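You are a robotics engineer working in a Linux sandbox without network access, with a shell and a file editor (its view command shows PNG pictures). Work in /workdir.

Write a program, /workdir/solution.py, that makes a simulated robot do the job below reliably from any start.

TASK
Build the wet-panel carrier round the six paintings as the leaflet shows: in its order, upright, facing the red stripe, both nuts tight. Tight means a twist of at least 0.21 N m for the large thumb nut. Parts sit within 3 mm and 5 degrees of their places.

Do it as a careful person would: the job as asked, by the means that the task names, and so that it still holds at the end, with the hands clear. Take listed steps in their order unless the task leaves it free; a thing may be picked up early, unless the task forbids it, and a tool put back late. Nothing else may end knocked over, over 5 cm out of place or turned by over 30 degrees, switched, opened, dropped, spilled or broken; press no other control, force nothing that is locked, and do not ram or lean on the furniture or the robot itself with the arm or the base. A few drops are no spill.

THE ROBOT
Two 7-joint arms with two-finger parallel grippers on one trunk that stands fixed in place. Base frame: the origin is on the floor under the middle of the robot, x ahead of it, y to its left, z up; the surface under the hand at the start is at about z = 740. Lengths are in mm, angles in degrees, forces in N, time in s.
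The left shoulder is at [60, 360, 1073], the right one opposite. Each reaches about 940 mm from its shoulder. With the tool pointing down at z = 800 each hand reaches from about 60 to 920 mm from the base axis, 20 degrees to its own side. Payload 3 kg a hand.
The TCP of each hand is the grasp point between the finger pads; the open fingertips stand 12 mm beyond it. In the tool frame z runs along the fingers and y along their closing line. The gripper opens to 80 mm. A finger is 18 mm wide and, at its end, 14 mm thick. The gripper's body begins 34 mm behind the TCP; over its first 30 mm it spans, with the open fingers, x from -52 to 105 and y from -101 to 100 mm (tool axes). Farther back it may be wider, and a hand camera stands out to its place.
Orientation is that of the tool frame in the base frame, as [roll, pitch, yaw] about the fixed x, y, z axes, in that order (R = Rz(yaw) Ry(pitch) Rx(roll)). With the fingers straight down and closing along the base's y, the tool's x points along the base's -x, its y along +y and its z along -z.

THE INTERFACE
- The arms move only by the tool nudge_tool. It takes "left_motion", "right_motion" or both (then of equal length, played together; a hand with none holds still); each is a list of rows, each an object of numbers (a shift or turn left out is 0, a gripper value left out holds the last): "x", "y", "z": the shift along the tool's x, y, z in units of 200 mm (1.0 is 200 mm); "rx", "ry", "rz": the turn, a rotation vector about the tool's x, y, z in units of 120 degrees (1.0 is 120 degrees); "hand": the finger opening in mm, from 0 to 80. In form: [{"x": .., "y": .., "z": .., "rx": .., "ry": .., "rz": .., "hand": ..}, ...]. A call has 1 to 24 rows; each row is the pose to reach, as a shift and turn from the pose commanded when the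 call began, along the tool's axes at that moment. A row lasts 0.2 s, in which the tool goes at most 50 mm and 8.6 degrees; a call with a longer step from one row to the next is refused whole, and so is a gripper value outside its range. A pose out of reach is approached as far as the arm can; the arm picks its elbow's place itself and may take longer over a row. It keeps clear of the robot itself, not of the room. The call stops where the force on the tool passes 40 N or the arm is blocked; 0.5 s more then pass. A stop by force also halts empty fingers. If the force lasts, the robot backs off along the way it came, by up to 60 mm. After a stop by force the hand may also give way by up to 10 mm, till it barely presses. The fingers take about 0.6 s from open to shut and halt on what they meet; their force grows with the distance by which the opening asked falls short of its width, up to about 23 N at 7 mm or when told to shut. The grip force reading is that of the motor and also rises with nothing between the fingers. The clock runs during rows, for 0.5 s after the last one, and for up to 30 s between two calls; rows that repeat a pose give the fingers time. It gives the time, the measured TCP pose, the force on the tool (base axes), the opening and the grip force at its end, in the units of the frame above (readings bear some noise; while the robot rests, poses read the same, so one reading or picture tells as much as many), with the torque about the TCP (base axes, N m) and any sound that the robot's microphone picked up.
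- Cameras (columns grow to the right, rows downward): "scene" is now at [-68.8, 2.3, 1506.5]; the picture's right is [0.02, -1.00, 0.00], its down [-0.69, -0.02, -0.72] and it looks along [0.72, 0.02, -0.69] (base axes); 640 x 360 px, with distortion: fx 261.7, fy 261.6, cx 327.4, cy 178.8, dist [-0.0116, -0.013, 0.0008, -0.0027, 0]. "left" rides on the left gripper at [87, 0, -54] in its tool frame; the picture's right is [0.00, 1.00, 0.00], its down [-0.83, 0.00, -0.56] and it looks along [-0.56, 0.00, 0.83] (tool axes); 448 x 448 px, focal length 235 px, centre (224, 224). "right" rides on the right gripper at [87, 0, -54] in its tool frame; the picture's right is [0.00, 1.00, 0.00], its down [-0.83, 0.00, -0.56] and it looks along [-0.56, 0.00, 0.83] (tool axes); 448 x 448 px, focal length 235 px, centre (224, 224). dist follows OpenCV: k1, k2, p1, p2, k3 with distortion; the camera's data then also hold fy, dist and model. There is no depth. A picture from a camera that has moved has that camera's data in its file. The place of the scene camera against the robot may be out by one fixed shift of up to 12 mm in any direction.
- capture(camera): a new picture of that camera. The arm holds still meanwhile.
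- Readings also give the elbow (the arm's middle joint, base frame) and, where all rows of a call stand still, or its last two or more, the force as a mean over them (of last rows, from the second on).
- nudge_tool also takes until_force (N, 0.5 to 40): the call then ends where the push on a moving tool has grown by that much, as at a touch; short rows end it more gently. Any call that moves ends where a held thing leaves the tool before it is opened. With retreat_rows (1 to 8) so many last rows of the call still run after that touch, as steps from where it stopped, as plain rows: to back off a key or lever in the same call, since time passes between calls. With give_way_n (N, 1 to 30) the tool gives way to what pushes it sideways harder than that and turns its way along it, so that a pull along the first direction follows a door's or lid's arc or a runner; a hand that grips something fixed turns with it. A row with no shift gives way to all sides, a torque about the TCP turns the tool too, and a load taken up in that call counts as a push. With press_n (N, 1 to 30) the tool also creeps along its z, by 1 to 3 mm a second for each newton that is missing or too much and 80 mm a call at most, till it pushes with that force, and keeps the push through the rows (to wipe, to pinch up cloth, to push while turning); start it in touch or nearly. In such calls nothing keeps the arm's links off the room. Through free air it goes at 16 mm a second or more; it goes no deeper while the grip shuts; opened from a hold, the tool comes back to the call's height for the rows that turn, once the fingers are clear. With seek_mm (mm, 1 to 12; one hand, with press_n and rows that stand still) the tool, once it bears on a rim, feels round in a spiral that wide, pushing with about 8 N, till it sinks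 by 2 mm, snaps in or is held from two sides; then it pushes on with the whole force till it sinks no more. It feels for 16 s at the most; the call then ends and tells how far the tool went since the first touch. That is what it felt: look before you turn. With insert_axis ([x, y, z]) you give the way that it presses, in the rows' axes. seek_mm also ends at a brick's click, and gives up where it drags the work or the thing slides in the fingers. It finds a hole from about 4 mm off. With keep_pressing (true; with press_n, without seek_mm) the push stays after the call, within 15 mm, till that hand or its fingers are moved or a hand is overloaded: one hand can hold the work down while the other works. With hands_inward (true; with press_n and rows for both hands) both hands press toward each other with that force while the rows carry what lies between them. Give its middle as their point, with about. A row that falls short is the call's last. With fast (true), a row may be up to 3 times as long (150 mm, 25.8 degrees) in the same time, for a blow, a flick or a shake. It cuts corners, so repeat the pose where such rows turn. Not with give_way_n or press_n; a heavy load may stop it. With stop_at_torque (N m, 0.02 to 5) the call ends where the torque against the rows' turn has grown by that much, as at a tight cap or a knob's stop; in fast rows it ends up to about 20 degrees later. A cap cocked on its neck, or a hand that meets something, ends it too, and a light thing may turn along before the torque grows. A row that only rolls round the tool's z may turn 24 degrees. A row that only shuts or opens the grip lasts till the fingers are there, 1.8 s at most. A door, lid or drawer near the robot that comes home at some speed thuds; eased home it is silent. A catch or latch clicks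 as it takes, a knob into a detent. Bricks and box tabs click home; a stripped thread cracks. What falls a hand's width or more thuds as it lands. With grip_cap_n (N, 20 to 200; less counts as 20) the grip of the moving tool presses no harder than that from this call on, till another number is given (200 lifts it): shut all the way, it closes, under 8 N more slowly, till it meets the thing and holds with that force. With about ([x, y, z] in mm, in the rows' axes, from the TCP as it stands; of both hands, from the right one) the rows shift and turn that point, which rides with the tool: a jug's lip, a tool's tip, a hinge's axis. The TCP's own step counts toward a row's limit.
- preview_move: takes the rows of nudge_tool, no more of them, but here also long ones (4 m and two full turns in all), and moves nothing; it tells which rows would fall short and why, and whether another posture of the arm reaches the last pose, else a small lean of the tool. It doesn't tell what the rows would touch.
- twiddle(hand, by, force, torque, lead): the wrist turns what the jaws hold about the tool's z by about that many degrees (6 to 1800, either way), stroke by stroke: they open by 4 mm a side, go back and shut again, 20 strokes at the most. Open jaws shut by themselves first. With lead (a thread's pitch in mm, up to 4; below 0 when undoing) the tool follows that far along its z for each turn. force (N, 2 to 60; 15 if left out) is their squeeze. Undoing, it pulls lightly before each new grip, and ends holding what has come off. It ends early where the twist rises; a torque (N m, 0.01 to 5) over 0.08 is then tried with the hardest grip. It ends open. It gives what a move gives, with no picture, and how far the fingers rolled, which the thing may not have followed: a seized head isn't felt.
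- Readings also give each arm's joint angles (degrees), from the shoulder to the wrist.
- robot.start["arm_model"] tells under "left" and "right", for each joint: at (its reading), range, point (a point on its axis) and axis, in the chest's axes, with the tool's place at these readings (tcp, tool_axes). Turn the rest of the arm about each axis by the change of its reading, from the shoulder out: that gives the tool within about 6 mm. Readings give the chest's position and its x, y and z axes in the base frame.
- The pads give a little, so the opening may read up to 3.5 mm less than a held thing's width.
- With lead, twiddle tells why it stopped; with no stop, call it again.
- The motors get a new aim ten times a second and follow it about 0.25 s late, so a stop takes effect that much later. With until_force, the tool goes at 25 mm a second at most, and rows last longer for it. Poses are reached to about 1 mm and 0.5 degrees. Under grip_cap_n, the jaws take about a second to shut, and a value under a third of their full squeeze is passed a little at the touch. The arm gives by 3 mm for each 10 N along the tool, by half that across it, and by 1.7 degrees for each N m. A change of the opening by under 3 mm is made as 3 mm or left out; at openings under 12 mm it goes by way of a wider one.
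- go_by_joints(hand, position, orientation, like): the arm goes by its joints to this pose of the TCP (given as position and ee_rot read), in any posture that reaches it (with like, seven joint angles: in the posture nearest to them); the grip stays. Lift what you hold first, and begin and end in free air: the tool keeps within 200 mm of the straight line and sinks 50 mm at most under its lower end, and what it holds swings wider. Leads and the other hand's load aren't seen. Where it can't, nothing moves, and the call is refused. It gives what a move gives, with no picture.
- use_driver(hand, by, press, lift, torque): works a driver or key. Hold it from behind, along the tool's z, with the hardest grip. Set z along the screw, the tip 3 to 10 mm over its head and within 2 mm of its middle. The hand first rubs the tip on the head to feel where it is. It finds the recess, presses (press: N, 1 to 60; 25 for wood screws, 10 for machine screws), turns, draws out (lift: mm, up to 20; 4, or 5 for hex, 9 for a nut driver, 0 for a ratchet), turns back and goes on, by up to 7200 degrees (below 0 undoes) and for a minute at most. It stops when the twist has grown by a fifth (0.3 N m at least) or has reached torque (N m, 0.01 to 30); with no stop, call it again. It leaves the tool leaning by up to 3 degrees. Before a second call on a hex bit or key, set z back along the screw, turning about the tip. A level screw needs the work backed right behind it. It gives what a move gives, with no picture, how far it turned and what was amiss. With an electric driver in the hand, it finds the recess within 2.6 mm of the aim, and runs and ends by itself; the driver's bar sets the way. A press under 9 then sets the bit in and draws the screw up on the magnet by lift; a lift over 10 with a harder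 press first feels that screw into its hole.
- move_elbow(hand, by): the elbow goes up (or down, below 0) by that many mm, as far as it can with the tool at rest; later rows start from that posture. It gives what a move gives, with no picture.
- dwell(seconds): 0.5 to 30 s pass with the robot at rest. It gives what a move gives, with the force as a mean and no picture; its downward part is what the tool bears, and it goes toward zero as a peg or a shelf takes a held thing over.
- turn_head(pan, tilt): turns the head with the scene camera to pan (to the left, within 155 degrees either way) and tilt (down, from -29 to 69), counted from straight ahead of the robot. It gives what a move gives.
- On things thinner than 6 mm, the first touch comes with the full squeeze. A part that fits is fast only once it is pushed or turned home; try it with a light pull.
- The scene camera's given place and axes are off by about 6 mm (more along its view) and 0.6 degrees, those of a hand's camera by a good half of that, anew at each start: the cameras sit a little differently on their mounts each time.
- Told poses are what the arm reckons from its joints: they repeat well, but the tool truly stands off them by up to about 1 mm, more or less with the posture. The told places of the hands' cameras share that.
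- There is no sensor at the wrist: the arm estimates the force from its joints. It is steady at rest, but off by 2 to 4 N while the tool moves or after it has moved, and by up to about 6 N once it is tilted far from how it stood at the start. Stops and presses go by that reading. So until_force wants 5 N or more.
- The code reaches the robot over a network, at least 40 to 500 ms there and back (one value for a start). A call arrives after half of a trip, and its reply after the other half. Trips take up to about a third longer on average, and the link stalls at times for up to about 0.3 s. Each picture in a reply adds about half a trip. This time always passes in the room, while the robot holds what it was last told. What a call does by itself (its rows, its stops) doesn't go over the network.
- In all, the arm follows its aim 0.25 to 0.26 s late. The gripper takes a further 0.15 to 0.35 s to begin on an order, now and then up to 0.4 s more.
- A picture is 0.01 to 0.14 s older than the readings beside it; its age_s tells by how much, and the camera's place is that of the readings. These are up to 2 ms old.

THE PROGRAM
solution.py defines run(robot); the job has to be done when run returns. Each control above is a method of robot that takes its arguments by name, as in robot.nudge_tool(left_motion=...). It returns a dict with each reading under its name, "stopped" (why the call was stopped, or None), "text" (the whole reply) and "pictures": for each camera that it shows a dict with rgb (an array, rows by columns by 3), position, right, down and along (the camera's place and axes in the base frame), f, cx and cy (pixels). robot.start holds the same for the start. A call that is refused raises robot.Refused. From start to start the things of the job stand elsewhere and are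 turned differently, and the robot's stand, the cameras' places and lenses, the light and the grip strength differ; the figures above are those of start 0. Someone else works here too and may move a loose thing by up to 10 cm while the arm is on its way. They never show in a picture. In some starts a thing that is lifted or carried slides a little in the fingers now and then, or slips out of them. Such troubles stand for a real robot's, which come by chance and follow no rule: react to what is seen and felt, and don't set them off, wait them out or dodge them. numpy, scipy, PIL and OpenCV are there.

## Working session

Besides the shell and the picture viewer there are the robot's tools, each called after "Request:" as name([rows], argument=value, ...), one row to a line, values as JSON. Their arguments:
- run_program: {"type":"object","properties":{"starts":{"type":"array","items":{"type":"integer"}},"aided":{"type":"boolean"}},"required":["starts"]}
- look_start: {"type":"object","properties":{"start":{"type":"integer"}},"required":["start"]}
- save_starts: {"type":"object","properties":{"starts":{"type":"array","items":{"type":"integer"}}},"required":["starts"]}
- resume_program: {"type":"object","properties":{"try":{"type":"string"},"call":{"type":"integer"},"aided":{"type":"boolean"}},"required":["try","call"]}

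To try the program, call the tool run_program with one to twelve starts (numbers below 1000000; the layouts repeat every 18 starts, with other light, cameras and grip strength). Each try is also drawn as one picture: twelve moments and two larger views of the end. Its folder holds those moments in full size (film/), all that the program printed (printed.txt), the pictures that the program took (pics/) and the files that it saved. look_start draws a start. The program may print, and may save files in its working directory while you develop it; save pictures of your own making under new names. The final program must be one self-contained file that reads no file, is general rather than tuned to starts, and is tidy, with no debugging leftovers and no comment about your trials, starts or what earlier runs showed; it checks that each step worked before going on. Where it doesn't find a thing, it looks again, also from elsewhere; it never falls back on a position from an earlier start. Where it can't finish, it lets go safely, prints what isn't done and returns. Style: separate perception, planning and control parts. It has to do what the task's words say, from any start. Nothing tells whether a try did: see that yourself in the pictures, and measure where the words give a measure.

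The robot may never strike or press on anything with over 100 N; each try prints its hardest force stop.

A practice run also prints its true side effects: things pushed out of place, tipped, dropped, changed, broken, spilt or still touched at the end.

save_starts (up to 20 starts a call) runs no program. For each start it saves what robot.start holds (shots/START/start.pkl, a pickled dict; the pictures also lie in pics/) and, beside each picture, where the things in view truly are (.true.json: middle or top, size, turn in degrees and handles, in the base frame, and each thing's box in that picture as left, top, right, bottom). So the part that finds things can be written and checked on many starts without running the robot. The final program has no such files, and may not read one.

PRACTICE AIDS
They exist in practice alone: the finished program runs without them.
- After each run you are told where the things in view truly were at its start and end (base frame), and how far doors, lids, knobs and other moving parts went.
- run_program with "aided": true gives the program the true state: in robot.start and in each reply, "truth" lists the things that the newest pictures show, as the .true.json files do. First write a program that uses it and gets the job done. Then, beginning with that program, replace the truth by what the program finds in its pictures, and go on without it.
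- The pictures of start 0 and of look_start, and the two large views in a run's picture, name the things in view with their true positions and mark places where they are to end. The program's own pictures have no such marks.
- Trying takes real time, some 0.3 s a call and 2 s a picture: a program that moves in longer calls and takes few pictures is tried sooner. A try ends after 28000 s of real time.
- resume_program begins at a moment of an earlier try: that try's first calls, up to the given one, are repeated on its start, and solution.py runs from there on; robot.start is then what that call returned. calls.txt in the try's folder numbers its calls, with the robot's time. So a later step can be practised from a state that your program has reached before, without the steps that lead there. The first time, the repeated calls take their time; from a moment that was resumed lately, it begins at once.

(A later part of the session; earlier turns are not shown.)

```bash
cd /workdir; cat src/c_finding.py
```

```text
# =====================================================================================
# Perception: finding the things on the table
# =====================================================================================

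class Overhead:
    """What several views agree on at a given height, as maps seen from above.

    A cell holds a level edge's strength times the cosine and sine of twice its direction,
    so that clutter cancels out, and how far it stands out by the warm colour of wood.
    """

    CELL = 3.0

    def __init__(self, views, area, known, farthest=750.0):
        self.views, self.low, self.farthest = views, np.array(area[0], float), farthest
        self.count = np.ceil((np.array(area[1]) - self.low) / self.CELL).astype(int)
        self.masks = [uncovered(view, known).astype(np.float32) for view in views]
        self.levels = {}

    def level(self, height):
        if height not in self.levels:
            xs, ys = np.meshgrid(*[low + (np.arange(2 * count) - 0.5) * self.CELL / 2
                                   for low, count in zip(self.low, self.count)], indexing="ij")
            points = np.stack([xs, ys, np.full(xs.shape, TABLE + height)], -1)
            total, weights = 0.0, 0.6
            for view, mask in zip(self.views, self.masks):
                pixels, depth = view.project(points)
                distance = np.linalg.norm(points - view.eye[:3, 3], axis=-1)
                weight = view.sample(pixels, mask) * view.shows(pixels) * np.clip((self.farthest - distance) / 250, 0, 1)
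                total = total + weight[..., None] * self._features(view.sample(pixels), depth / view.focal[0])
                weights = weights + weight
            agreed = cv2.resize((total / weights[..., None]).astype(np.float32), tuple(self.count[::-1]),
                                interpolation=cv2.INTER_AREA)
            edges, warm = agreed[..., :2], np.maximum(agreed[..., 2] - 0.3, 0)
            self.levels[height] = np.dstack([cv2.GaussianBlur(edges, (0, 0), 0.6) - 0.7 * cv2.GaussianBlur(edges, (0, 0), 3.5),
                                             cv2.GaussianBlur(warm, (0, 0), 1.0) - cv2.GaussianBlur(warm, (0, 0), 9.0)])
        return self.levels[height]

    def _features(self, image, pixel_size):
        smooth = cv2.GaussianBlur(image @ OPPONENT, (0, 0), 0.7)
        along_x, along_y = (cv2.Sobel(smooth, cv2.CV_32F, *order, scale=0.125) for order in ((0, 1), (1, 0)))
        xx, yy, xy = ((a * b).sum(-1) for a, b in ((along_x, along_x), (along_y, along_y), (along_x, along_y)))
        light = np.abs(smooth[..., 0]) + 25
        contrast = np.sqrt((xx + yy) * 150 / light) * pixel_size / (self.CELL / 2)
        strength = sureness(contrast / 1.6) / (xx + yy + 1e-6)
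        return np.dstack([(yy - xx) * strength, -2 * xy * strength, np.clip(smooth[..., 1] / light * 6 - 0.5, 0, 1)])

    def likely_poses(self, group, count, yaws, rest=frame()):
        """The poses at which a group of parts fits best, the best first. rest is how it lies over a point of the table."""
        marks = landmarks(group, rest)
        pad = int(np.linalg.norm(marks[:, :2], axis=1).max() / self.CELL) + 2
        maps = {height: np.pad(self.level(height), ((pad, pad), (pad, pad), (0, 0))) for height in set(marks[:, 2])}
        peaks = []
        for yaw in yaws:
            cells = np.round(apply(frame(yaw=yaw), marks[:, :3])[:, :2] / self.CELL).astype(int) + pad
            score, answers = np.zeros(self.count, np.float32), {}
            for (i, j), (height, direction) in zip(cells, marks[:, 2:]):
                if (height, direction) not in answers:
                    twice = np.radians(2 * (direction + yaw))
                    answers[height, direction] = maps[height] @ np.float32(Z if direction < 0 else [np.cos(twice), np.sin(twice), 0])
                score += answers[height, direction][i:i + self.count[0], j:j + self.count[1]]
            tops = np.argwhere(score >= cv2.dilate(score, np.ones((7, 7), np.uint8)))
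            tops = tops[np.argsort(-score[tuple(tops.T)])[:count]]
            peaks += [(score[i, j], *(self.low + np.array([i, j]) * self.CELL), yaw) for i, j in tops]
        chosen = []
        for _, *peak in sorted(peaks, reverse=True):
            if all(np.hypot(peak[0] - x, peak[1] - y) > 14 or abs(wrap(peak[2] - yaw)) > 15 for x, y, yaw in chosen):
                chosen.append(peak)
            if len(chosen) == count:
                break
        return [frame(x, y, TABLE, yaw) @ rest for x, y, yaw in chosen]


def uncovered(view, parts):
    """The pixels of a view that show neither the fingers nor one of the parts."""
    mask = np.zeros(view.free.shape, np.uint8)
    for part in parts:
        for box in part.shape.boxes if part.kind == "leaflet" else part.shape.hull:
            pixels, depth = view.project(apply(part.world(view.tools), box_corners(box)))
            if depth.min() > 20:
                cv2.fillConvexPoly(mask, cv2.convexHull(np.round(pixels).astype(np.int32)), 1)
    return view.free & (cv2.dilate(mask, np.ones((3, 3), np.uint8)) == 0)


WOOD = {"wall": list(itertools.product([0], np.linspace(-70, 70, 13), (20, 64, WALL_HEIGHT))),
        "stand": list(itertools.product((-15, 15), np.linspace(-58, 58, 9), [STAND_HEIGHT])),
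        "bar": list(itertools.product(np.linspace(-108, 108, 9), (-16, 16), [BAR_HEIGHT]))}


def landmarks(group, rest):
    """What shows of a group from above: x, y, height and an edge's direction, or -1 for wood."""
    placed = [(rest @ inverse(group[0].world()) @ part.world(), part) for part in group]

    def covered(points):
        return any(crosses(apply(inverse(pose), points), 500 * pose[2:3, :3] + 1e-6, part.shape.boxes).any() for pose, part in placed)

    marks = []
    for pose, part in placed:
        marks += [(*apply(pose, point), -1) for point in WOOD.get(part.kind, ()) if tilt_of(pose) < 1]
        for piece in part.shape.pieces:
            along = pose[:3, :3] @ piece[3:6]
            if abs(along[2]) < 0.4 and (piece[6] > 6.2 or part.kind != "wall"):
                across = unit(np.cross(along, Z))
                middle = apply(pose, piece[:3]) + piece[10] * across
                if not covered(middle + [[-1.5], [1.5]] * across + (2 + abs(piece[10])) * Z):
                    marks.append((*middle, np.round(np.degrees(np.arctan2(along[1], along[0]))) % 180))
    return np.round(np.array(marks) / [1, 1, 4, 1]) * [1, 1, 4, 1]


def new_group(kind):
    """A thing as it stands at the start: the part that is on the table, followed by those that it holds."""
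    base = Part(kind, frame(z=TABLE))
    if kind == "stand":
        return [base, Part("wall", frame(z=STAND_HEIGHT), base)]
    if kind == "rack":
        return [base] + [Part("painting" if slot else "guard", frame(0, y, SLOT_FLOOR), base) for slot, y in enumerate(SLOT_Y)]
    return [base]


MOUNT_SLACK = (3, 3, 4.5, 0.35, 0.35, 0.35)
VIEW_SLACK = (0.5, 0.5, 0.5, 0.06, 0.06, 0.06)
TURNS = {"nut": [0], "rack": range(0, 360, 4), "leaflet": range(-130, -49, 2)}


def sliding(part, shift=3.0, turn=2.0):
    """How far the six values of a part that stands on the table may be off."""
    return shift, shift, 0, 0, 0, turn * (part.kind != "nut")


def group_support(views, scene, group):
    """How well the views bear out a group of parts; its weakest member counts half."""
    shares = []
    for part in group:
        share, amount = support(views, scene, part)
        shares.append((share * amount + 0.3 * 5) / (amount + 5))
    return (np.mean(shares) + min(shares)) / 2


def calibrate(views, scene, tolerances):
    """Fits the cameras' mounts together with the things that stand on the table."""
    freedoms = {part: sliding(part, 4, 3) for part in scene if part.parent is None}
    freedoms.update({view.camera: MOUNT_SLACK for view in views})
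    refine(views, scene, freedoms, tolerances=tolerances)


def find_floor(views, area):
    """Finds the floor with cameras that aren't calibrated yet, and calibrates them on it."""
    floor, cameras, answers = Part("floor", frame(z=TABLE)), {view.camera for view in views}, []
    for floor.pose in Overhead(views, area, []).likely_poses([floor], 3, range(0, 180, 4)):
        for camera in cameras:
            camera.pose = np.eye(4)
        calibrate(views, [floor], (7, 5, 4, 3, 2, 1))
        answers.append((group_support(views, [floor], [floor]), floor.pose, {camera: camera.pose for camera in cameras}))
    DEBUG.append(("floor", [a[:2] for a in answers]))  #dbg
    share, floor.pose, mounts = max(answers, key=lambda answer: answer[0])
    for camera in cameras:
        camera.pose = mounts[camera]
    return floor, share


def locate(group, views, known, overhead, tries=4):
    """Puts a group of parts where the views bear it out best, clear of the known ones. Returns that support."""
    base, scene, answers = group[0], known + group, [(0.0, group[0].pose)]
    taken = Solids.of_parts([part for part in known if part.holder is None])
    flips = (0, 180) if base.kind == "stand" else (0,)
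    for pose in overhead.likely_poses(group, 60, TURNS.get(base.kind, range(0, 180, 4))):
        for flip in flips:
            base.pose = pose @ frame(yaw=flip)
            if Solids.of_parts(group).gap_to(taken) > -5:
                search(views, scene, base, sliding(base, 6, 4), (1.2, 1.2, 1, 1, 1, 1))
                refine(views, scene, {base: sliding(base)}, tolerances=(1.5, 1.0))
                answers.append((group_support(views, scene, group), base.pose))
        if len(answers) > tries * len(flips) and max(share for share, _ in answers) > 0.62:
            break
    DEBUG.append((base.kind, answers[1:]))  #dbg
    share, base.pose = max(answers, key=lambda answer: answer[0])
    return share


def colours_at(views, scene, part, points):
    """The colours of points of a part in each view that shows them, and nan in the others."""
    colours = []
    for view in views:
        spots = apply(part.world(view.tools), points)
        pixels, depth = view.project(spots)
        shown = view.shows(pixels) & ~hidden(spots, view, scene) & (depth > 30) & (depth < 750)
        colours.append(np.where(shown[:, None], view.sample(pixels[None])[0], np.nan))
    return np.array(colours)


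def known_mean(values, default=0.0):
    values = values[np.isfinite(values)]
    return values.mean() if len(values) > 5 else default


def stripe_lead(views, scene, floor):
    """How much redder the floor is along the edge where its stripe should be than along the opposite one."""
    redness = []
    for y in (-78, 78):
        red, green, _ = colours_at(views, scene, floor, [(x, y, FLOOR_TOP + 0.5) for x in range(-50, 51, 5)]).T
        redness.append(known_mean((red - green) / (red + green + 10)))
    return redness[0] - redness[1]


def groove_lead(views, scene, wall):
    """How much more the face that should be grooved is striped at the grooves' pitch than the other face."""
    depths = []
    for x in (8.3, -8.3):
        line = [(x, y, z) for z in (40, 60, 80, 100) for y in np.arange(-72, 72, 2.25)]
        light = np.log(colours_at(views, scene, wall, line).sum(2) + 30).reshape(len(views), 4, 8, 8)
        wave = (light * np.exp(2j * np.pi * np.arange(8) / 8)).mean(3).reshape(len(views), -1)
        depths.append(max(abs(known_mean(row)) for row in wave))
    return depths[0] - depths[1]


def facing(views, part, sign):
    """The views that look at one side of a panel from well off its plane."""
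    return [view for view in views if sign * unit(apply(inverse(part.world(view.tools)), view.eye[:3, 3]))[1] > 0.2]


def faces_backward(views, scene, painting):
    """Whether the side that should be painted is plain, while the other one shows a picture."""
    spreads = []
    for sign in (-1, 1):
        grid = [(x, 2.3 * sign, z) for x in range(-66, 67, 4) for z in range(56, 95, 4)]
        shown = [colours[colours.max(1) < 250] for colours in colours_at(facing(views, painting, sign), scene, painting, grid)]
        spreads.append([(colours / (colours.sum(1, keepdims=True) + 20)).std(0).sum() for colours in shown if len(colours) > 200])
    painting.spreads = spreads  #dbg
    return all(spreads) and max(spreads[0]) < 0.028 and min(spreads[1]) > 2.5 * max(spreads[0])


HUES = {"purple": (285, 30), "blue": (216, 20), "green": (108, 28), "yellow": (47, 9), "orange": (27, 7), "red": (5, 9)}


def hue_shares(views, scene, painting):
    """How much of each of the hues a painting shows. Its top edge, where others shine on it least, counts half."""
    edge = colours_at(views, scene, painting, [(x, 0, PAINTING_HEIGHT + 0.3) for x in range(-70, 71, 2)])
    faces = [colours_at(facing(views, painting, sign), scene, painting,
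                        [(x, 2.3 * sign, z) for x in range(-68, 69, 4) for z in range(60, 97, 6)]) for sign in (-1, 1)]
    hues, weights = [], []
    for group in ([edge], faces):
        colours = np.nan_to_num(np.concatenate([np.zeros((1, 3))] + [some.reshape(-1, 3) for some in group]))
        hue, saturation, value = cv2.cvtColor(np.float32(colours[None] / 255), cv2.COLOR_RGB2HSV)[0].T
        weight = np.clip(saturation - 0.12, 0, 0.4) * np.minimum(value * 3, 1)
        hues.append(hue)
        weights.append(weight / (weight.sum() + 3))
    hue, weight = np.concatenate(hues), np.concatenate(weights)
    return {name + " painting": np.exp(-0.5 * (wrap(hue - middle) / width) ** 2) @ weight / (weight.sum() + 0.1)
            for name, (middle, width) in HUES.items()}


def name_paintings(views, scene, paintings):
    """Names the paintings after their colours. Returns how much of its colour the faintest one shows."""
    shares = [list(hue_shares(views, scene, painting).values()) for painting in paintings]
    rows, columns = linear_sum_assignment(-np.log(np.array(shares) + 0.02))
    for row, column in zip(rows, columns):
        paintings[row].name = list(HUES)[column] + " painting"
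    DEBUG.append(("colours", np.array(shares)))  #dbg
    return np.array(shares)[rows, columns].min()


WORK_AREA = ((300, -740), (1020, 740))
THINGS = ("rack", "rack", "handle", "bar", "stand", "stand", "nut", "nut")
FOUND = 0.55


def turn_round(part):
    part.pose = part.pose @ frame(yaw=180)


def read_details(views, parts):
    """Settles what the outlines leave open: the sides of the stripe, the grooves and the pictures, and the colours.

    Returns whether the stripe and the colours were plain to see.
    """
    floor = next(part for part in parts if part.kind == "floor")
    if stripe_lead(views, parts, floor) < 0:
        turn_round(floor)
    for part in parts:
        if part.kind == "wall" and groove_lead(views, parts, part) < -0.08:
            turn_round(part)
        if part.kind == "painting" and faces_backward(views, parts, part):
            turn_round(part)
    clearness = name_paintings(views, parts, [part for part in parts if part.kind == "painting"])
    DEBUG.append(("details", stripe_lead(views, parts, floor), clearness))  #dbg
    return stripe_lead(views, parts, floor) > 0.04 and clearness > 0.15


def first_scene(views):
    """All the things of the job as the views show them, and the names of those that they leave in doubt."""
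    floor, share = find_floor(views, WORK_AREA)
    parts, doubts = [floor], [] if share >= FOUND else ["floor"]
    for kind in THINGS:
        group = new_group(kind)
        share = locate(group, views, parts, Overhead(views, WORK_AREA, parts))
        if share < FOUND:
            doubts.append(kind)
            continue
        parts += group
        if kind != "nut":
            calibrate(views, parts, (2, 1))
    if not doubts and not read_details(views, parts):
        doubts.append("colours")
    leaflet, middle = new_group("leaflet"), floor.pose[:2, 3]
    if locate(leaflet, views, parts, Overhead(views, (middle + (100, -450), middle + (560, 450)), parts, 1000)) > 0.45:
        parts += leaflet
    return parts, doubts


def table_area(views, parts):
    """The corners of a rectangle that is all table, and the x of the table's front edge if that shows.

    The rectangle is that round the parts, widened toward the table's edges.
    """
    corners = np.concatenate([apply(part.world(), box_corners(np.array(part.shape.bounds)))[:, :2]
                              for part in parts if part.kind != "leaflet"])
    inner = np.array([corners.min(0), corners.max(0)])
    area, front = inner.copy(), None
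    for side, axis in ((0, 0), (0, 1), (1, 1)):
        outward, strip = 2 * side - 1, inner.copy()
        strip[:, axis] = np.sort(inner[side, axis] + outward * np.array([-15, 285]))
        lines = Overhead(views, strip, parts).level(0)[..., 0] * (2 * axis - 1)
        places = strip[0, axis] + Overhead.CELL * np.flatnonzero(np.percentile(lines, 35, axis=1 - axis) > 0.15)
        if len(places):
            edge = places[outward * places < (outward * places).min() + 8].mean()
            area[side, axis] = outward * max(outward * edge - 17, outward * inner[side, axis])
            front = edge if axis == 0 else front
    return area, front


def bases_of(parts):
    return [part for part in parts if part.parent is None and part.kind != "leaflet"]


def group_of(parts, base):
    return [base] + [part for part in parts if part.base is base and part is not base]


def refind(views, parts, base):
    """Fits a thing on the table anew, with all that it bears, if the views show it near its place. Returns their support."""
    pose = base.pose
    search(views, parts, base, sliding(base, 9, 5), (1.2, 1.2, 1, 1, 1, 1))
    refine(views, parts, {base: sliding(base)}, tolerances=(1.5, 1.0))
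    share, amount = support(views, parts, *group_of(parts, base))
    DEBUG.append(("follow", base.kind, share))  #dbg
    if share < FOUND or amount < 8:
        base.pose = pose
    return share * (base.pose is not pose)


def follow_up(views, parts):
    """Fits the known things anew, and looks all over for those that have gone or fit poorly. Returns the ones not found."""
    shares = {base: refind(views, parts, base) for base in bases_of(parts)}
    gone = [base for base in shares if not shares[base] and (len(group_of(parts, base)) > 1 or base.kind not in ("rack", "stand"))]
    for base in gone + [base for base in shares if base.kind in SMALL and 0 < shares[base] < 0.68]:
        group, pose = group_of(parts, base), base.pose
        known = [part for part in parts if part.base is not base and part.base not in gone]
        locate(group, views, known, Overhead(views, WORK_AREA, known))
        share, amount = support(views, known + group, *group)
        DEBUG.append(("follow", "located", share, amount))  #dbg
        if share < max(FOUND, shares[base] + 0.05, 0.5 + 4 / max(amount, 1)):
            base.pose = pose
            continue
        gone = [thing for thing in gone if thing is not base]
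        if base.kind == "floor" and stripe_lead(views, parts, base) < 0:
            turn_round(base)
    return gone


# =====================================================================================
# Perception: finding what has fallen
# =====================================================================================

# The ways in which a part that has fallen may lie, and the heights of the table, the holders and the carrier under it.
ATTITUDES = {"painting": [frame(roll=roll) for roll in (0, 20, 40, 60, 77, 90)] + [frame(pitch=8, roll=90)],
             "guard": [frame(roll=roll) for roll in (0, 30, 60, 90)] + [frame(pitch=8, roll=90)],
             "wall": [frame(pitch=pitch) for pitch in (0, 81, 90, 99, -81, -90, -99)],
             "bar": [frame(), frame(roll=180)], "handle": [frame(), frame(roll=100)], "nut": [frame()]}
LEVELS = (0, 18)
ANYHOW = (6, 6, 6, 6, 6, 4)
Guess = namedtuple("Guess", "gain share parent pose")


def middle_of(part):
    return apply(part.world(), np.mean(part.shape.bounds, axis=0))


def glimpse(view, point):
    """How large things at a point appear in a view; 0 if it doesn't show the point."""
    pixel, depth = view.project(point[None])
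    return float(view.shows(pixel, 25)[0]) / np.linalg.norm(point - view.eye[:3, 3]) * (depth[0] > 30)


def best_views(views, point, count=6):
    return sorted(views, key=lambda view: -glimpse(view, point))[:count]


def holder_places(parts, part):
    """The free places that a part may have dropped into, each as a holder and a pose on it."""
    places = [(floor_of(parts), raised(seats[0], (THREAD_START - NUT_SEAT) * (name == "nut")))
              for name, step in LEAFLET if name == part.name for seats in step]
    if part.kind == "wall":
        places += [(stand, frame(z=STAND_HEIGHT, yaw=yaw)) for stand in of_kind(parts, "stand") for yaw in (0, 180)]
    if part.kind in PANELS:
        places += [(rack, frame(0, y, SLOT_FLOOR)) for rack in of_kind(parts, "rack") for y in SLOT_Y]
    return [(holder, pose) for holder, pose in places
            if not any(thing is not part and thing.parent is holder and np.abs(thing.pose - pose)[1:3, 3].max() < 10
                       and (thing.kind in PANELS or abs(thing.pose[0, 3] - pose[0, 3]) < 10) for thing in parts)]


def at_rest(part, others):
    """Whether a part lies on the table or on the other solids, and not in them."""
    solids = Solids([(part.pose, part.shape.boxes)])
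    return solids.lowest() > TABLE - 4 and -9 < min(solids.lowest() - TABLE, solids.gap_to(others)) < 4


def weigh(views, parts, part, bonus=0.0):
    """The guess that a part is where it is put; its gain tells how much better the views are explained with it than without."""
    others = [thing for thing in parts if thing is not part]
    near = [thing for thing in others if np.linalg.norm(middle_of(thing) - middle_of(part)) < 220]
    gain = evidence(views, parts, part, *near) - (evidence(views, others, *near) if near else 0)
    if part.kind == "painting":
        gain -= 400 * max(0.2 - hue_shares(views, parts, part)[part.name], 0)
    return Guess(gain + bonus, support(views, parts, part)[0], part.parent, part.pose)


def holder_guesses(views, parts, part):
    for part.parent, pose in holder_places(parts, part):
        for shift in range(-40, 41, 20) if part.parent.kind == "rack" else [0]:
            part.pose = pose @ frame(x=shift)
            near = best_views(views, middle_of(part))
            if part.parent.kind == "rack":
                search(near, parts, part, (10, 0, 0, 5, 0, 0), (1, 1, 1, 0.5, 1, 1))
            refine(near, parts, {part: (0.7, 0.7, 0.2, 0.7, 0.3, 0.3)}, tolerances=(1.5, 1.0))
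            yield weigh(near, parts, part, 10)


def free_guesses(views, parts, part, spot, span, expected):
    """Guesses for a part that lies anyhow within a span of a spot, among them the pose that it is expected at."""
    others = Solids((thing.world(), thing.shape.boxes) for thing in parts if thing is not part)
    overhead = Overhead(best_views(views, np.r_[spot, TABLE], 8), (spot - span, spot + span), [])
    part.parent, poses = None, [expected]
    for attitude, level in itertools.product(ATTITUDES[part.kind], LEVELS):
        rest = raised(attitude, level - Solids([(attitude, part.shape.boxes)]).lowest())
        likely = overhead.likely_poses([part], 40, TURNS.get(part.kind, range(0, 360, 4)), rest)
        poses += [pose for pose in likely if Solids([(pose, part.shape.boxes)]).gap_to(others) > -12][:5]
    for part.pose in poses:
        near = best_views(views, middle_of(part))
        refine(near, parts, {part: ANYHOW}, tolerances=(4, 3, 2, 1))
        apart = all(np.linalg.norm(middle_of(thing) - middle_of(part)) > 8 for thing in parts if thing is not part)
        if apart and at_rest(part, others):
            yield weigh(near, parts, part)


def sky_lead(views, scene, painting):
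    """How much paler the side that should be painted is along its top than along its foot; nan if it doesn't show."""
    paleness = []
    for heights in (range(78, 95, 4), range(18, 35, 4)):
        strip = [(x, -2.3, z) for x in range(-66, 67, 4) for z in heights]
        colours = colours_at(facing(views, painting, -1), scene, painting, strip).reshape(-1, 3)
        paleness.append(known_mean(colours.min(1) / (colours.max(1) + 5), np.nan))
    return paleness[0] - paleness[1]


def choose_twin(views, parts, panel, expected):
    """Of the four poses of a panel that have the same outline, takes the one that its picture and its past suggest."""
    middle, answers = frame(z=panel.shape.bounds[1][2] / 2), []
    for panel.pose in [panel.pose @ middle @ turn @ inverse(middle)
                       for turn in (frame(), frame(yaw=180), frame(roll=180), frame(pitch=180))]:
        likeness = (np.sum(panel.world()[:3, :3] * expected[:3, :3]) - 1) / 2
        lead = np.nan_to_num(sky_lead(views, parts, panel), nan=0.08) if panel.kind == "painting" else panel.world()[2, 2]
        answers.append((lead + 0.06 * likeness, panel.pose))
    DEBUG.append(("twins", [a[0] for a in answers]))  #dbg
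    panel.pose = max(answers, key=lambda answer: answer[0])[1]


def levelled(part, axis):
    """A loose part's pose, turned about its middle till an axis of its own is vertical."""
    up, middle = part.pose[:3, :3] @ axis * np.sign(part.pose[2, :3] @ axis), middle_of(part)
    turn = unit(np.cross(up, Z) + 1e-12) * np.degrees(np.arccos(min(up[2], 1.0)))
    return from_twist(np.r_[middle, turn]) @ frame(*-middle) @ part.pose


def on_table(part, pose):
    return raised(pose, TABLE - Solids([(pose, part.shape.boxes)]).lowest())


def find_fallen(views, parts, part, expected, spots, span):
    """Looks for a part in the free holders and round the spots, one after the other. False if it isn't found."""
    before, ends = (part.parent, part.pose), (part.world(), expected)
    found = list(holder_guesses(views, parts, part))
    for spot in spots:
        found += free_guesses(views, parts, part, spot, span, expected)
        if any(guess.share > 0.78 and guess.gain > 45 for guess in found):
            break
    DEBUG.append(("fallen", sorted(found, key=lambda guess: -guess.gain)))  #dbg

    def credit(guess):
        place = Part(part.kind, guess.pose, guess.parent).world()
        return guess.gain - max(min(np.linalg.norm((place - end)[:2, 3]) for end in ends) - 120, 0) / 15

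    best = max(found, key=credit, default=None)
    if best is None or credit(best) < (8 if part.kind == "nut" else 15) or best.share < 0.45:
        part.parent, part.pose = before
        return False
    part.parent, part.pose = best.parent, best.pose
    if part.kind in PANELS:
        choose_twin(best_views(views, middle_of(part)), parts, part, expected)
    steepest = np.eye(3)[np.argmax(np.abs(part.pose[2, :3]))]
    if part.parent is None and abs(part.pose[2, :3] @ steepest) > np.cos(np.radians(3.5)):
        part.pose = levelled(part, steepest)
        if abs(on_table(part, part.pose) - part.pose)[2, 3] < 3:
            part.pose = on_table(part, part.pose)
    return True


DEBUG = []  #dbg
```

```bash
cd /workdir; cat src/f_control.py src/g_bench.py
```

```text
# =====================================================================================
# Control
# =====================================================================================

class Trouble(Exception):
    """A step didn't go as planned."""


class Missing(Trouble):
    """A thing isn't where it was last seen."""


class Arms:
    """Moves the two hands and keeps their latest readings."""

    ROWS = 22

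    def __init__(self, robot):
        self.robot = robot
        chest = np.eye(4)
        chest[:3, :3], chest[:3, 3] = np.transpose(robot.start["chest axes"]), robot.start["chest position"]
        self.linkages = {hand: Linkage(robot.start["arm_model"][hand], chest) for hand in HANDS}
        self.aims = {}
        self._read(robot.start)
        self.cameras = {hand: Camera(hand, told_mount(self.tools[hand], robot.start["pictures"][hand])) for hand in HANDS}

    def _read(self, reply):
        self.reply, self.stopped = reply, bool(reply.get("stopped"))
        self.tools = {hand: frame(*reply[hand + "_position"], *reply[hand + "_ee_rot"][::-1]) for hand in HANDS}
        self.gaps = {hand: reply[hand + "_finger_gap"] for hand in HANDS}
        self.angles = {hand: np.array(reply[hand + "_joint angles"], float) for hand in HANDS}
        for hand, tool in self.tools.items():
            miss = to_twist(inverse(self.aims.get(hand, tool)) @ tool)
            if hand not in self.aims or np.linalg.norm(miss[:3]) > 3 or np.linalg.norm(miss[3:]) > 1:
                self.aims[hand] = tool

    def _nudge(self, hand, poses, gap=None, **options):
        rows = []
        for pose in poses:
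            values = to_twist(inverse(self.aims[hand]) @ pose) / [200, 200, 200, 120, 120, 120]
            rows.append(dict(zip(("x", "y", "z", "rx", "ry", "rz"), map(float, values))))
            if gap is not None:
                rows[-1]["hand"] = float(gap)
        reply = self.robot.nudge_tool(**{hand + "_motion": rows}, **options)
        start, self.aims[hand] = self.aims[hand], poses[-1]
        self._read(reply)
        if self.stopped or "press_n" in options:
            self.aims[hand] = self.tools[hand]
        if self.stopped and "until_force" in options:
            line = poses[-1][:3, 3] - start[:3, 3]
            share = (self.tools[hand][:3, 3] - start[:3, 3]) @ line / max(line @ line, 1e-6)
            self.aims[hand] = blend(hand, start, poses[-1], np.clip(share, 0, 1))

    def follow(self, hand, poses, step=45.0, turn=7.5, gap=None, **options):
        """Takes the tool through the poses. False if a stop ended the move."""
        rows = way(hand, [self.aims[hand]] + list(poses), step, turn)
        while rows:
            batch, rows = rows[:self.ROWS], rows[self.ROWS:]
            self._nudge(hand, batch, gap, **options)
            if self.stopped:
                return False
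            if rows and self.aims[hand] is not batch[-1]:
                if np.linalg.norm(to_twist(inverse(self.aims[hand]) @ batch[-1]) * [1, 1, 1, 3, 3, 3]) > 20:
                    raise Trouble(f"the {hand} hand fell short")
                rows[:1] = way(hand, [self.aims[hand], rows[0]], step, turn)
        return True

    def move(self, hand, *poses, **options):
        """A move through free air, which has to arrive."""
        if not self.follow(hand, poses, **options):
            raise Trouble(f"the {hand} hand was stopped on its way")
        if np.linalg.norm(self.tools[hand][:3, 3] - poses[-1][:3, 3]) > 6:
            raise Trouble(f"the {hand} hand fell short")

    def swing(self, hand, pose, posture):
        """A move by the joints. False if the robot refuses it."""
        angles = Rotation.from_matrix(pose[:3, :3]).as_euler("xyz", degrees=True)
        try:
            reply = self.robot.go_by_joints(hand=hand, position=pose[:3, 3].tolist(), orientation=angles.tolist(),
                                            like=posture.tolist())
        except self.robot.Refused:
            return False
        self.aims[hand] = pose
        self._read(reply)
        if self.stopped:
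            raise Trouble(f"the {hand} hand was stopped on its way")
        return True

    def travel(self, room, goal, gap=None):
        """Takes a hand to a pose anywhere in its reach."""
        hand = room.hand
        if room.spare(goal, gap) < 0:
            raise Trouble(f"there is no room for the {hand} hand")
        if np.abs(to_twist(inverse(self.aims[hand]) @ goal) / [8, 8, 8, 1, 1, 1]).max() < 12:
            if room.clear(way(hand, [self.aims[hand], goal], 15.0, 10.0), min(room.spare(goal) - 2, 15)):
                return self.move(hand, goal, gap=gap)
        for first, last, posture in room.routes(self.aims[hand], goal, self.linkages[hand], self.angles[hand]):
            if np.abs(first - self.aims[hand]).max() > 2:
                self.move(hand, first)
            if posture is None:
                self.move(hand, last)
            if posture is None or self.swing(hand, last, posture):
                return self.move(hand, goal, gap=gap)
        raise Trouble(f"the {hand} hand has no clear way")

    def feel(self, hand, pose, force=6.0, step=4.0):
        """Moves gently toward a pose. True if the tool met something first."""
        return not self.follow(hand, [pose], step=step, turn=2.0, until_force=force)

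    def settle(self, hand, pose, point=(0, 0, 0), tolerance=0.25, tries=8):
        """Brings a point of the tool over its goal. The joints land in small steps, so the aim is varied till one fits."""
        aim = pose
        for attempt in range(tries):
            self.move(hand, raised(aim, 1.2 * (attempt % 2)), step=15.0, turn=3.0)
            miss = (apply(self.tools[hand], point) - apply(pose, point)) * [1, 1, 0]
            if np.linalg.norm(miss) < tolerance:
                break
            aim = frame(*(-0.6 * miss)) @ aim
        self.aims[hand] = self.tools[hand]

    def press_down(self, hand, depth, force=8.0, step=1.5):
        """Lowers the tool by a depth, and follows where a chamfer leads it aside. Returns the depth left to go."""
        bottom = self.tools[hand][2, 3] - depth
        for _ in range(5):
            before = self.tools[hand][2, 3]
            if not self.feel(hand, raised(self.aims[hand], bottom - self.aims[hand][2, 3]), force, step):
                break
            if before - self.tools[hand][2, 3] < 0.7:
                break
            aside = (self.tools[hand][:3, 3] - self.aims[hand][:3, 3]) * [1, 1, 0]
            self.follow(hand, [frame(*aside) @ self.aims[hand]])
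        return self.tools[hand][2, 3] - bottom

    def seek(self, hand):
        """Feels round for a hole while pressing lightly."""
        self._nudge(hand, [self.aims[hand]] * 3, press_n=6.0, seek_mm=4.0)

    def twiddle(self, hand, angle):
        """Screws what lies between the fingers down by an angle. True if the twist rose first."""
        self._read(self.robot.twiddle(hand=hand, by=angle, force=10.0, lead=1.0))
        self.aims[hand] = self.tools[hand]
        return self.stopped

    def grip(self, hand, gap):
        self._nudge(hand, [self.aims[hand]], gap)

    def rest(self, seconds=0.5):
        self._read(self.robot.dwell(seconds=seconds))

    def picture(self, name):
        self.rest()
        picture = self.robot.capture(camera=name)["pictures"][name]
        return View(self.cameras[name], picture, self.tools, self.gaps)


# =====================================================================================
# Perception: keeping track while the hands work
# =====================================================================================

# A way in which a held part may have slid: how far down, how far round that to search, and how much better it has to
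# fit to be believed. A panel is seen edge-on, so that its slides are easily mistaken.
Slide = namedtuple("Slide", "sunk spans doubt", defaults=(0, (0,) * 6, 0.0))
STILL, SHIFTED, TURNING = Slide(), Slide(0, (12, 0, 0, 0, 0, 0), 0.03), (9, 0, 9, 0, 12, 0)
SLIDES = {None: [STILL, *(Slide(sunk, doubt=0.04) for sunk in range(3, 22, 3)), Slide(0, TURNING, 0.12), Slide(10, TURNING, 0.12)],
          "guard": [STILL, Slide(0, TURNING, 0.35)],
          "painting": [STILL, *(Slide(sunk, doubt=0.15) for sunk in range(4, 29, 3)), Slide(0, TURNING, 0.25), Slide(12, TURNING, 0.25)]}
SLIDES["bar"] = SLIDES[None] + [SHIFTED]
SLIDES["handle"] = SLIDES["bar"] + [Slide(0, (2, 0, 0, 20, 0, 0), 0.08)]


class Bench:
    """What is known of the things on the table, and the looks that keep it true."""

    # Poses of the left hand to look over the table from: x, y, z, yaw and lean. The right hand's mirror them.
    TOURS = (((470, 480, 1080, 0, -15), (700, 540, 1080, -60, -15), (720, 270, 1080, -80, -15),
              (470, 140, 1080, -20, -15), (640, 140, 1080, 70, -15), (600, 230, 1110, -15, 15)),
             ((560, 600, 1060, -45, -10), (760, 420, 1060, -130, -15), (560, 300, 1060, 0, -25),
              (660, 150, 1060, -40, -12), (480, 200, 1060, -75, -15), (620, 330, 1060, 90, -15)))
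    TILES = list(itertools.product((500, 820), range(-560, 561, 280)))
    # How far the six values of a pose may be off: for a part in its holder, in the fingers, and on the floor.
    PLAY = {"wall": (0.3, 0.5, 0, 0, 0, 0.3), "guard": (3, 0.4, 0, 1.5, 0, 0.4), "painting": (3, 0.4, 0, 1.5, 0, 0.4)}
    HELD = {"wall": (2, 0.4, 2, 0.7, 2, 0.6), "guard": (0.15, 0.3, 0.2, 0.5, 0.2, 0.5), "painting": (1.2, 0.2, 1, 0.5, 0.8, 0.5),
            "bar": (1, 0.3, 1, 0.5, 1, 0.3), "handle": (1, 0.3, 1, 0.5, 1, 0.3), "nut": (0.6, 0.2, 0.35, 0.1, 0.7, 0)}
    SEATED = {"wall": (0.4, 0.3, 0.1, 0.1, 0.3, 0.1), "bar": (0.7, 0.7, 0.1, 0, 0, 0.4), "handle": (0.7, 0.7, 0.1, 0, 0, 0.4)}

    def __init__(self, arms):
        self.arms, self.parts, self.area, self.front = arms, [], None, None
        self.doubted, self.lost = set(), {}

    @property
    def floor(self):
        return floor_of(self.parts)

    def room(self, hand, *without):
        return Room(hand, [part for part in self.parts if part not in without], self.arms.tools, self.arms.gaps, self.front)

    def park(self, hand):
        if np.abs(self.arms.tools[hand] - PARK[hand]).max() > 3:
            self.arms.travel(self.room(hand), PARK[hand])

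    def tour(self, poses):
        views = []
        for hand in HANDS:
            self.park(other(hand))
            for x, y, z, yaw, lean in poses:
                self.arms.travel(self.room(hand), tool_pose(x, y * SIDE[hand], z, yaw * SIDE[hand], lean), 80)
                views.append(self.arms.picture(hand))
        return views

    def survey(self):
        """Looks over the whole table, and once more from elsewhere if something isn't found."""
        views = []
        for poses in self.TOURS:
            views += self.tour(poses)
            if self.parts:
                missing = [part.name for part in self.catch_up(views)]
            else:
                parts, missing = first_scene(views)
                if not missing:
                    self.parts, (self.area, self.front) = parts, table_area(views, parts)
            note("survey", missing, self)  #dbg
            if not missing:
                return
        raise Missing("can't make out the " + ", ".join(missing))

    def catch_up(self, views):
        """Fits the known things anew, and looks for those that have gone or fallen. Returns the ones not found."""
        strays = [part for part in self.parts if part in self.lost and part.parent or part.kind in SLABS and not part.parent]
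        gone = follow_up(views, [part for part in self.parts if part not in strays])
        for part in strays + of_kind(gone, *SMALL):
            last = self.lost.get(part, part.world())
            spots = [last[:2, 3]] + sorted(map(np.array, self.TILES), key=lambda tile: np.linalg.norm(tile - last[:2, 3]))
            found = find_fallen(views, self.parts, part, last, spots, 230)
            note("fallen", part, found, views, self)  #dbg
            gone = [thing for thing in gone if thing is not part] + [part] * (not found)
        self.lost = {part: pose for part, pose in self.lost.items() if part in gone}
        return gone

    def inspect(self, part):
        """Looks closely, and from several sides, at a slab that lies about and at the things round it."""
        target, views = middle_of(part), []
        hand = min(HANDS, key=lambda hand: np.linalg.norm(target - shoulder(hand)))
        self.park(other(hand))
        for heading in np.multiply((-90, 0, 90, 180), -SIDE[hand]):
            for pose in itertools.islice(viewpoints(self.room(hand), target, heading), 1):
                self.arms.travel(self.room(hand), pose, 80)
                views.append(self.arms.picture(hand))
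        for base in bases_of(self.parts):
            if base is not part and np.linalg.norm(middle_of(base) - target) < 230:
                refind(views, self.parts, base)
        found = len(views) > 1 and find_fallen(views, self.parts, part, part.pose, [target[:2]], 140)
        note("fallen", part, found, views, self)  #dbg
        if not found:
            raise Missing(f"the {part.name} isn't where it was")

    def sight(self, hand, part, shift=6.0, turn=3.0):
        """Fits a part from just above it. Trouble if it isn't where it was; less will do once a survey has borne it out."""
        views, base = [self.arms.picture(hand)], part.base
        before = base.pose, part.pose
        if part.kind in LONG:
            search_along(views, self.parts, part)
        else:
            search(views, self.parts, base, sliding(base, shift, turn), (1, 1, 1, 1, 1, 0.6))
        freedoms = {base: sliding(base)}
        if part is not base:
            search(views, self.parts, part, np.multiply(self.PLAY[part.kind], (2, 0, 0, 2.7, 0, 0)), (0.7, 1, 1, 0.4, 1, 1))
            freedoms[part] = self.PLAY[part.kind]
        refine(views, self.parts, freedoms)
        note("sight", part, before, views, self)  #dbg
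        if support(views, self.parts, part)[0] < (0.35 if part in self.doubted else 0.53 if part is base else 0.6):
            base.pose, part.pose = before
            self.doubted.add(part)
            self.lost[part] = part.world()
            raise Missing(f"the {part.name} isn't where it was")
        self.doubted.discard(part)
        return views

    def check_along(self, hand, part):
        """Trouble if a long part between the fingers has been moved along its length, which they can't feel."""
        pose = part.pose
        search_along([self.arms.picture(hand)], self.parts, part)
        shift, part.pose = np.linalg.norm((part.pose - pose)[:2, 3]), pose
        note("along", part, shift)  #dbg
        if shift > 7:
            raise Trouble(f"the {part.name} has been moved")

    def check_loose(self, views):
        """Trouble if a small part that the views should show well has gone."""
        for part in loose(self.parts):
            pose = part.pose
            if support(views, self.parts, part)[1] > 10:
                search(views, self.parts, part, sliding(part, 5, 2), (1, 1, 1, 1, 1, 1))
                share, part.pose = support(views, self.parts, part)[0], pose
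                note("loose", part, share)  #dbg
                if share < 0.2:
                    raise Missing(f"the {part.name} has been moved")

    def fit_held(self, hand, part, gripped, slides=None):
        """Fits a part in the fingers, where it was gripped or has slid to since. Returns the views."""
        views, answers = [self.arms.picture(hand)], []
        down, usual = -self.arms.tools[hand][2, :3], support(views, self.parts, part)[1]
        for sunk, spans, doubt in slides or SLIDES.get(part.kind, SLIDES[None]):
            part.pose = frame(*sunk * down) @ gripped
            for _ in range(2 * any(spans)):
                search(views, self.parts, part, spans, (1.5 if spans[2] else 0.4, 1, 1.5, 1, 0.8, 1))
            start = part.pose
            refine(views, self.parts, {part: self.HELD[part.kind]}, tolerances=(2.5, 1.5, 1.0))
            share, amount = support(views, self.parts, part)
            answers.append((share * amount / max(amount, 0.8 * usual, 1) - doubt, start, part.pose))
        share, part.pose, _ = max(answers, key=lambda answer: answer[0])
        note("held", part, gripped, answers, self)  #dbg
        if share < 0.2:
            raise Trouble(f"the {part.name} doesn't show in the fingers")
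        return views

    def fit_over(self, views, part, base):
        """Fits a held part together with the thing that it is to go on, so that the camera's errors cancel."""
        freedoms = {part: self.HELD[part.kind], base: sliding(base, 1.5, 0.7), views[0]: VIEW_SLACK}
        freedoms.update({thing: self.SEATED[thing.kind] for thing in of_kind(self.parts, *self.SEATED) if thing.parent is base})
        before = part.pose, base.pose  #dbg
        refine(views, self.parts, freedoms, tolerances=(2.5, 1.5, 1.0, 0.7))
        note("over", part, base, before, views, self)  #dbg

    def fit_touch(self, hand, part, drop):
        """Takes in that a held part hangs lower than it seemed. A picture's error lies mostly along its line of sight."""
        sight = part.pose[:3, 3] - CAMERA_MOUNT[:3, 3]
        part.pose = frame(*sight * drop / -(self.arms.tools[hand][2, :3] @ sight)) @ part.pose

    def check_floor(self, views, shift=5.0, turn=2.0):
        """Finds the floor in a hand's views. Trouble if it isn't near where it was."""
        floor, pose = self.floor, self.floor.pose
        search(views, self.parts, floor, sliding(floor, shift, turn), (0.8, 0.8, 1, 1, 1, 0.4))
        refine(views, self.parts, {floor: sliding(floor, 2, 1)})
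        share = support(views, self.parts, *moving_parts(self.parts, [floor]))[0]
        note("floor", floor, pose, share)  #dbg
        if share < 0.35:
            floor.pose = pose
            raise Missing("the floor isn't where it was")

    def seat_miss(self, hand, part, seat):
        """How far above its seat a part stands that has been let go, in mm at its higher end; infinite if not there."""
        views = [self.arms.picture(hand)]
        self.check_floor(views, 2.5, 1.0)
        answers = []
        for height in (0, 10, 30):
            part.pose = raised(seat, height)
            if height:
                search(views, self.parts, part, (1.2, 0, 10, 0, 4, 0), (0.6, 1, 1, 1, 1, 1))
            refine(views, self.parts, {part: (0.5, 0.4, 1.5, 0.3, 0.8, 0.3 * (part.kind != "nut"))}, tolerances=(1.5, 1.0))
            answers.append((support(views, self.parts, part)[0] - 0.1 * (height > 0), part.pose))
        share, pose = max(answers, key=lambda answer: answer[0])
        note("seat", part, seat, answers)  #dbg
        part.pose = seat
        ends = apply(pose, box_corners(np.array(part.shape.bounds) * [1, 1, 0]))
        return ends[:, 2].max() - seat[2, 3] if share > 0.3 else np.inf

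    def fit_nut(self, hand, nut):
        """Finds the floor again, which turning drags a little, and how high a nut stands on its rod."""
        views = [self.arms.picture(hand)]
        self.check_floor(views)
        search(views, self.parts, nut, (0, 0, 4, 0, 0, 0), (1, 1, 0.4, 1, 1, 1))
        refine(views, self.parts, {nut: (0, 0, 2, 0, 0, 0), self.floor: sliding(self.floor, 1, 0.5)})
        note("nutfit", nut, views, self)  #dbg

    def mouth(self, seat):
        """A panel's pose with its lower edge in the mouths of its grooves, as the two walls really stand."""
        walls = [wall for wall in of_kind(self.parts, "wall") if wall.parent is self.floor]
        ends = [apply(wall.pose, (8 - GROOVE_DEPTH, seat[1, 3] * np.sign(wall.pose[0, 0]), WALL_HEIGHT)) for wall in walls]
        line = (ends[1] - ends[0]) * np.sign((ends[1] - ends[0])[0] * seat[0, 0])
        return self.floor.pose @ frame(*np.mean(ends, 0), np.degrees(np.arctan2(line[1], line[0])))
```

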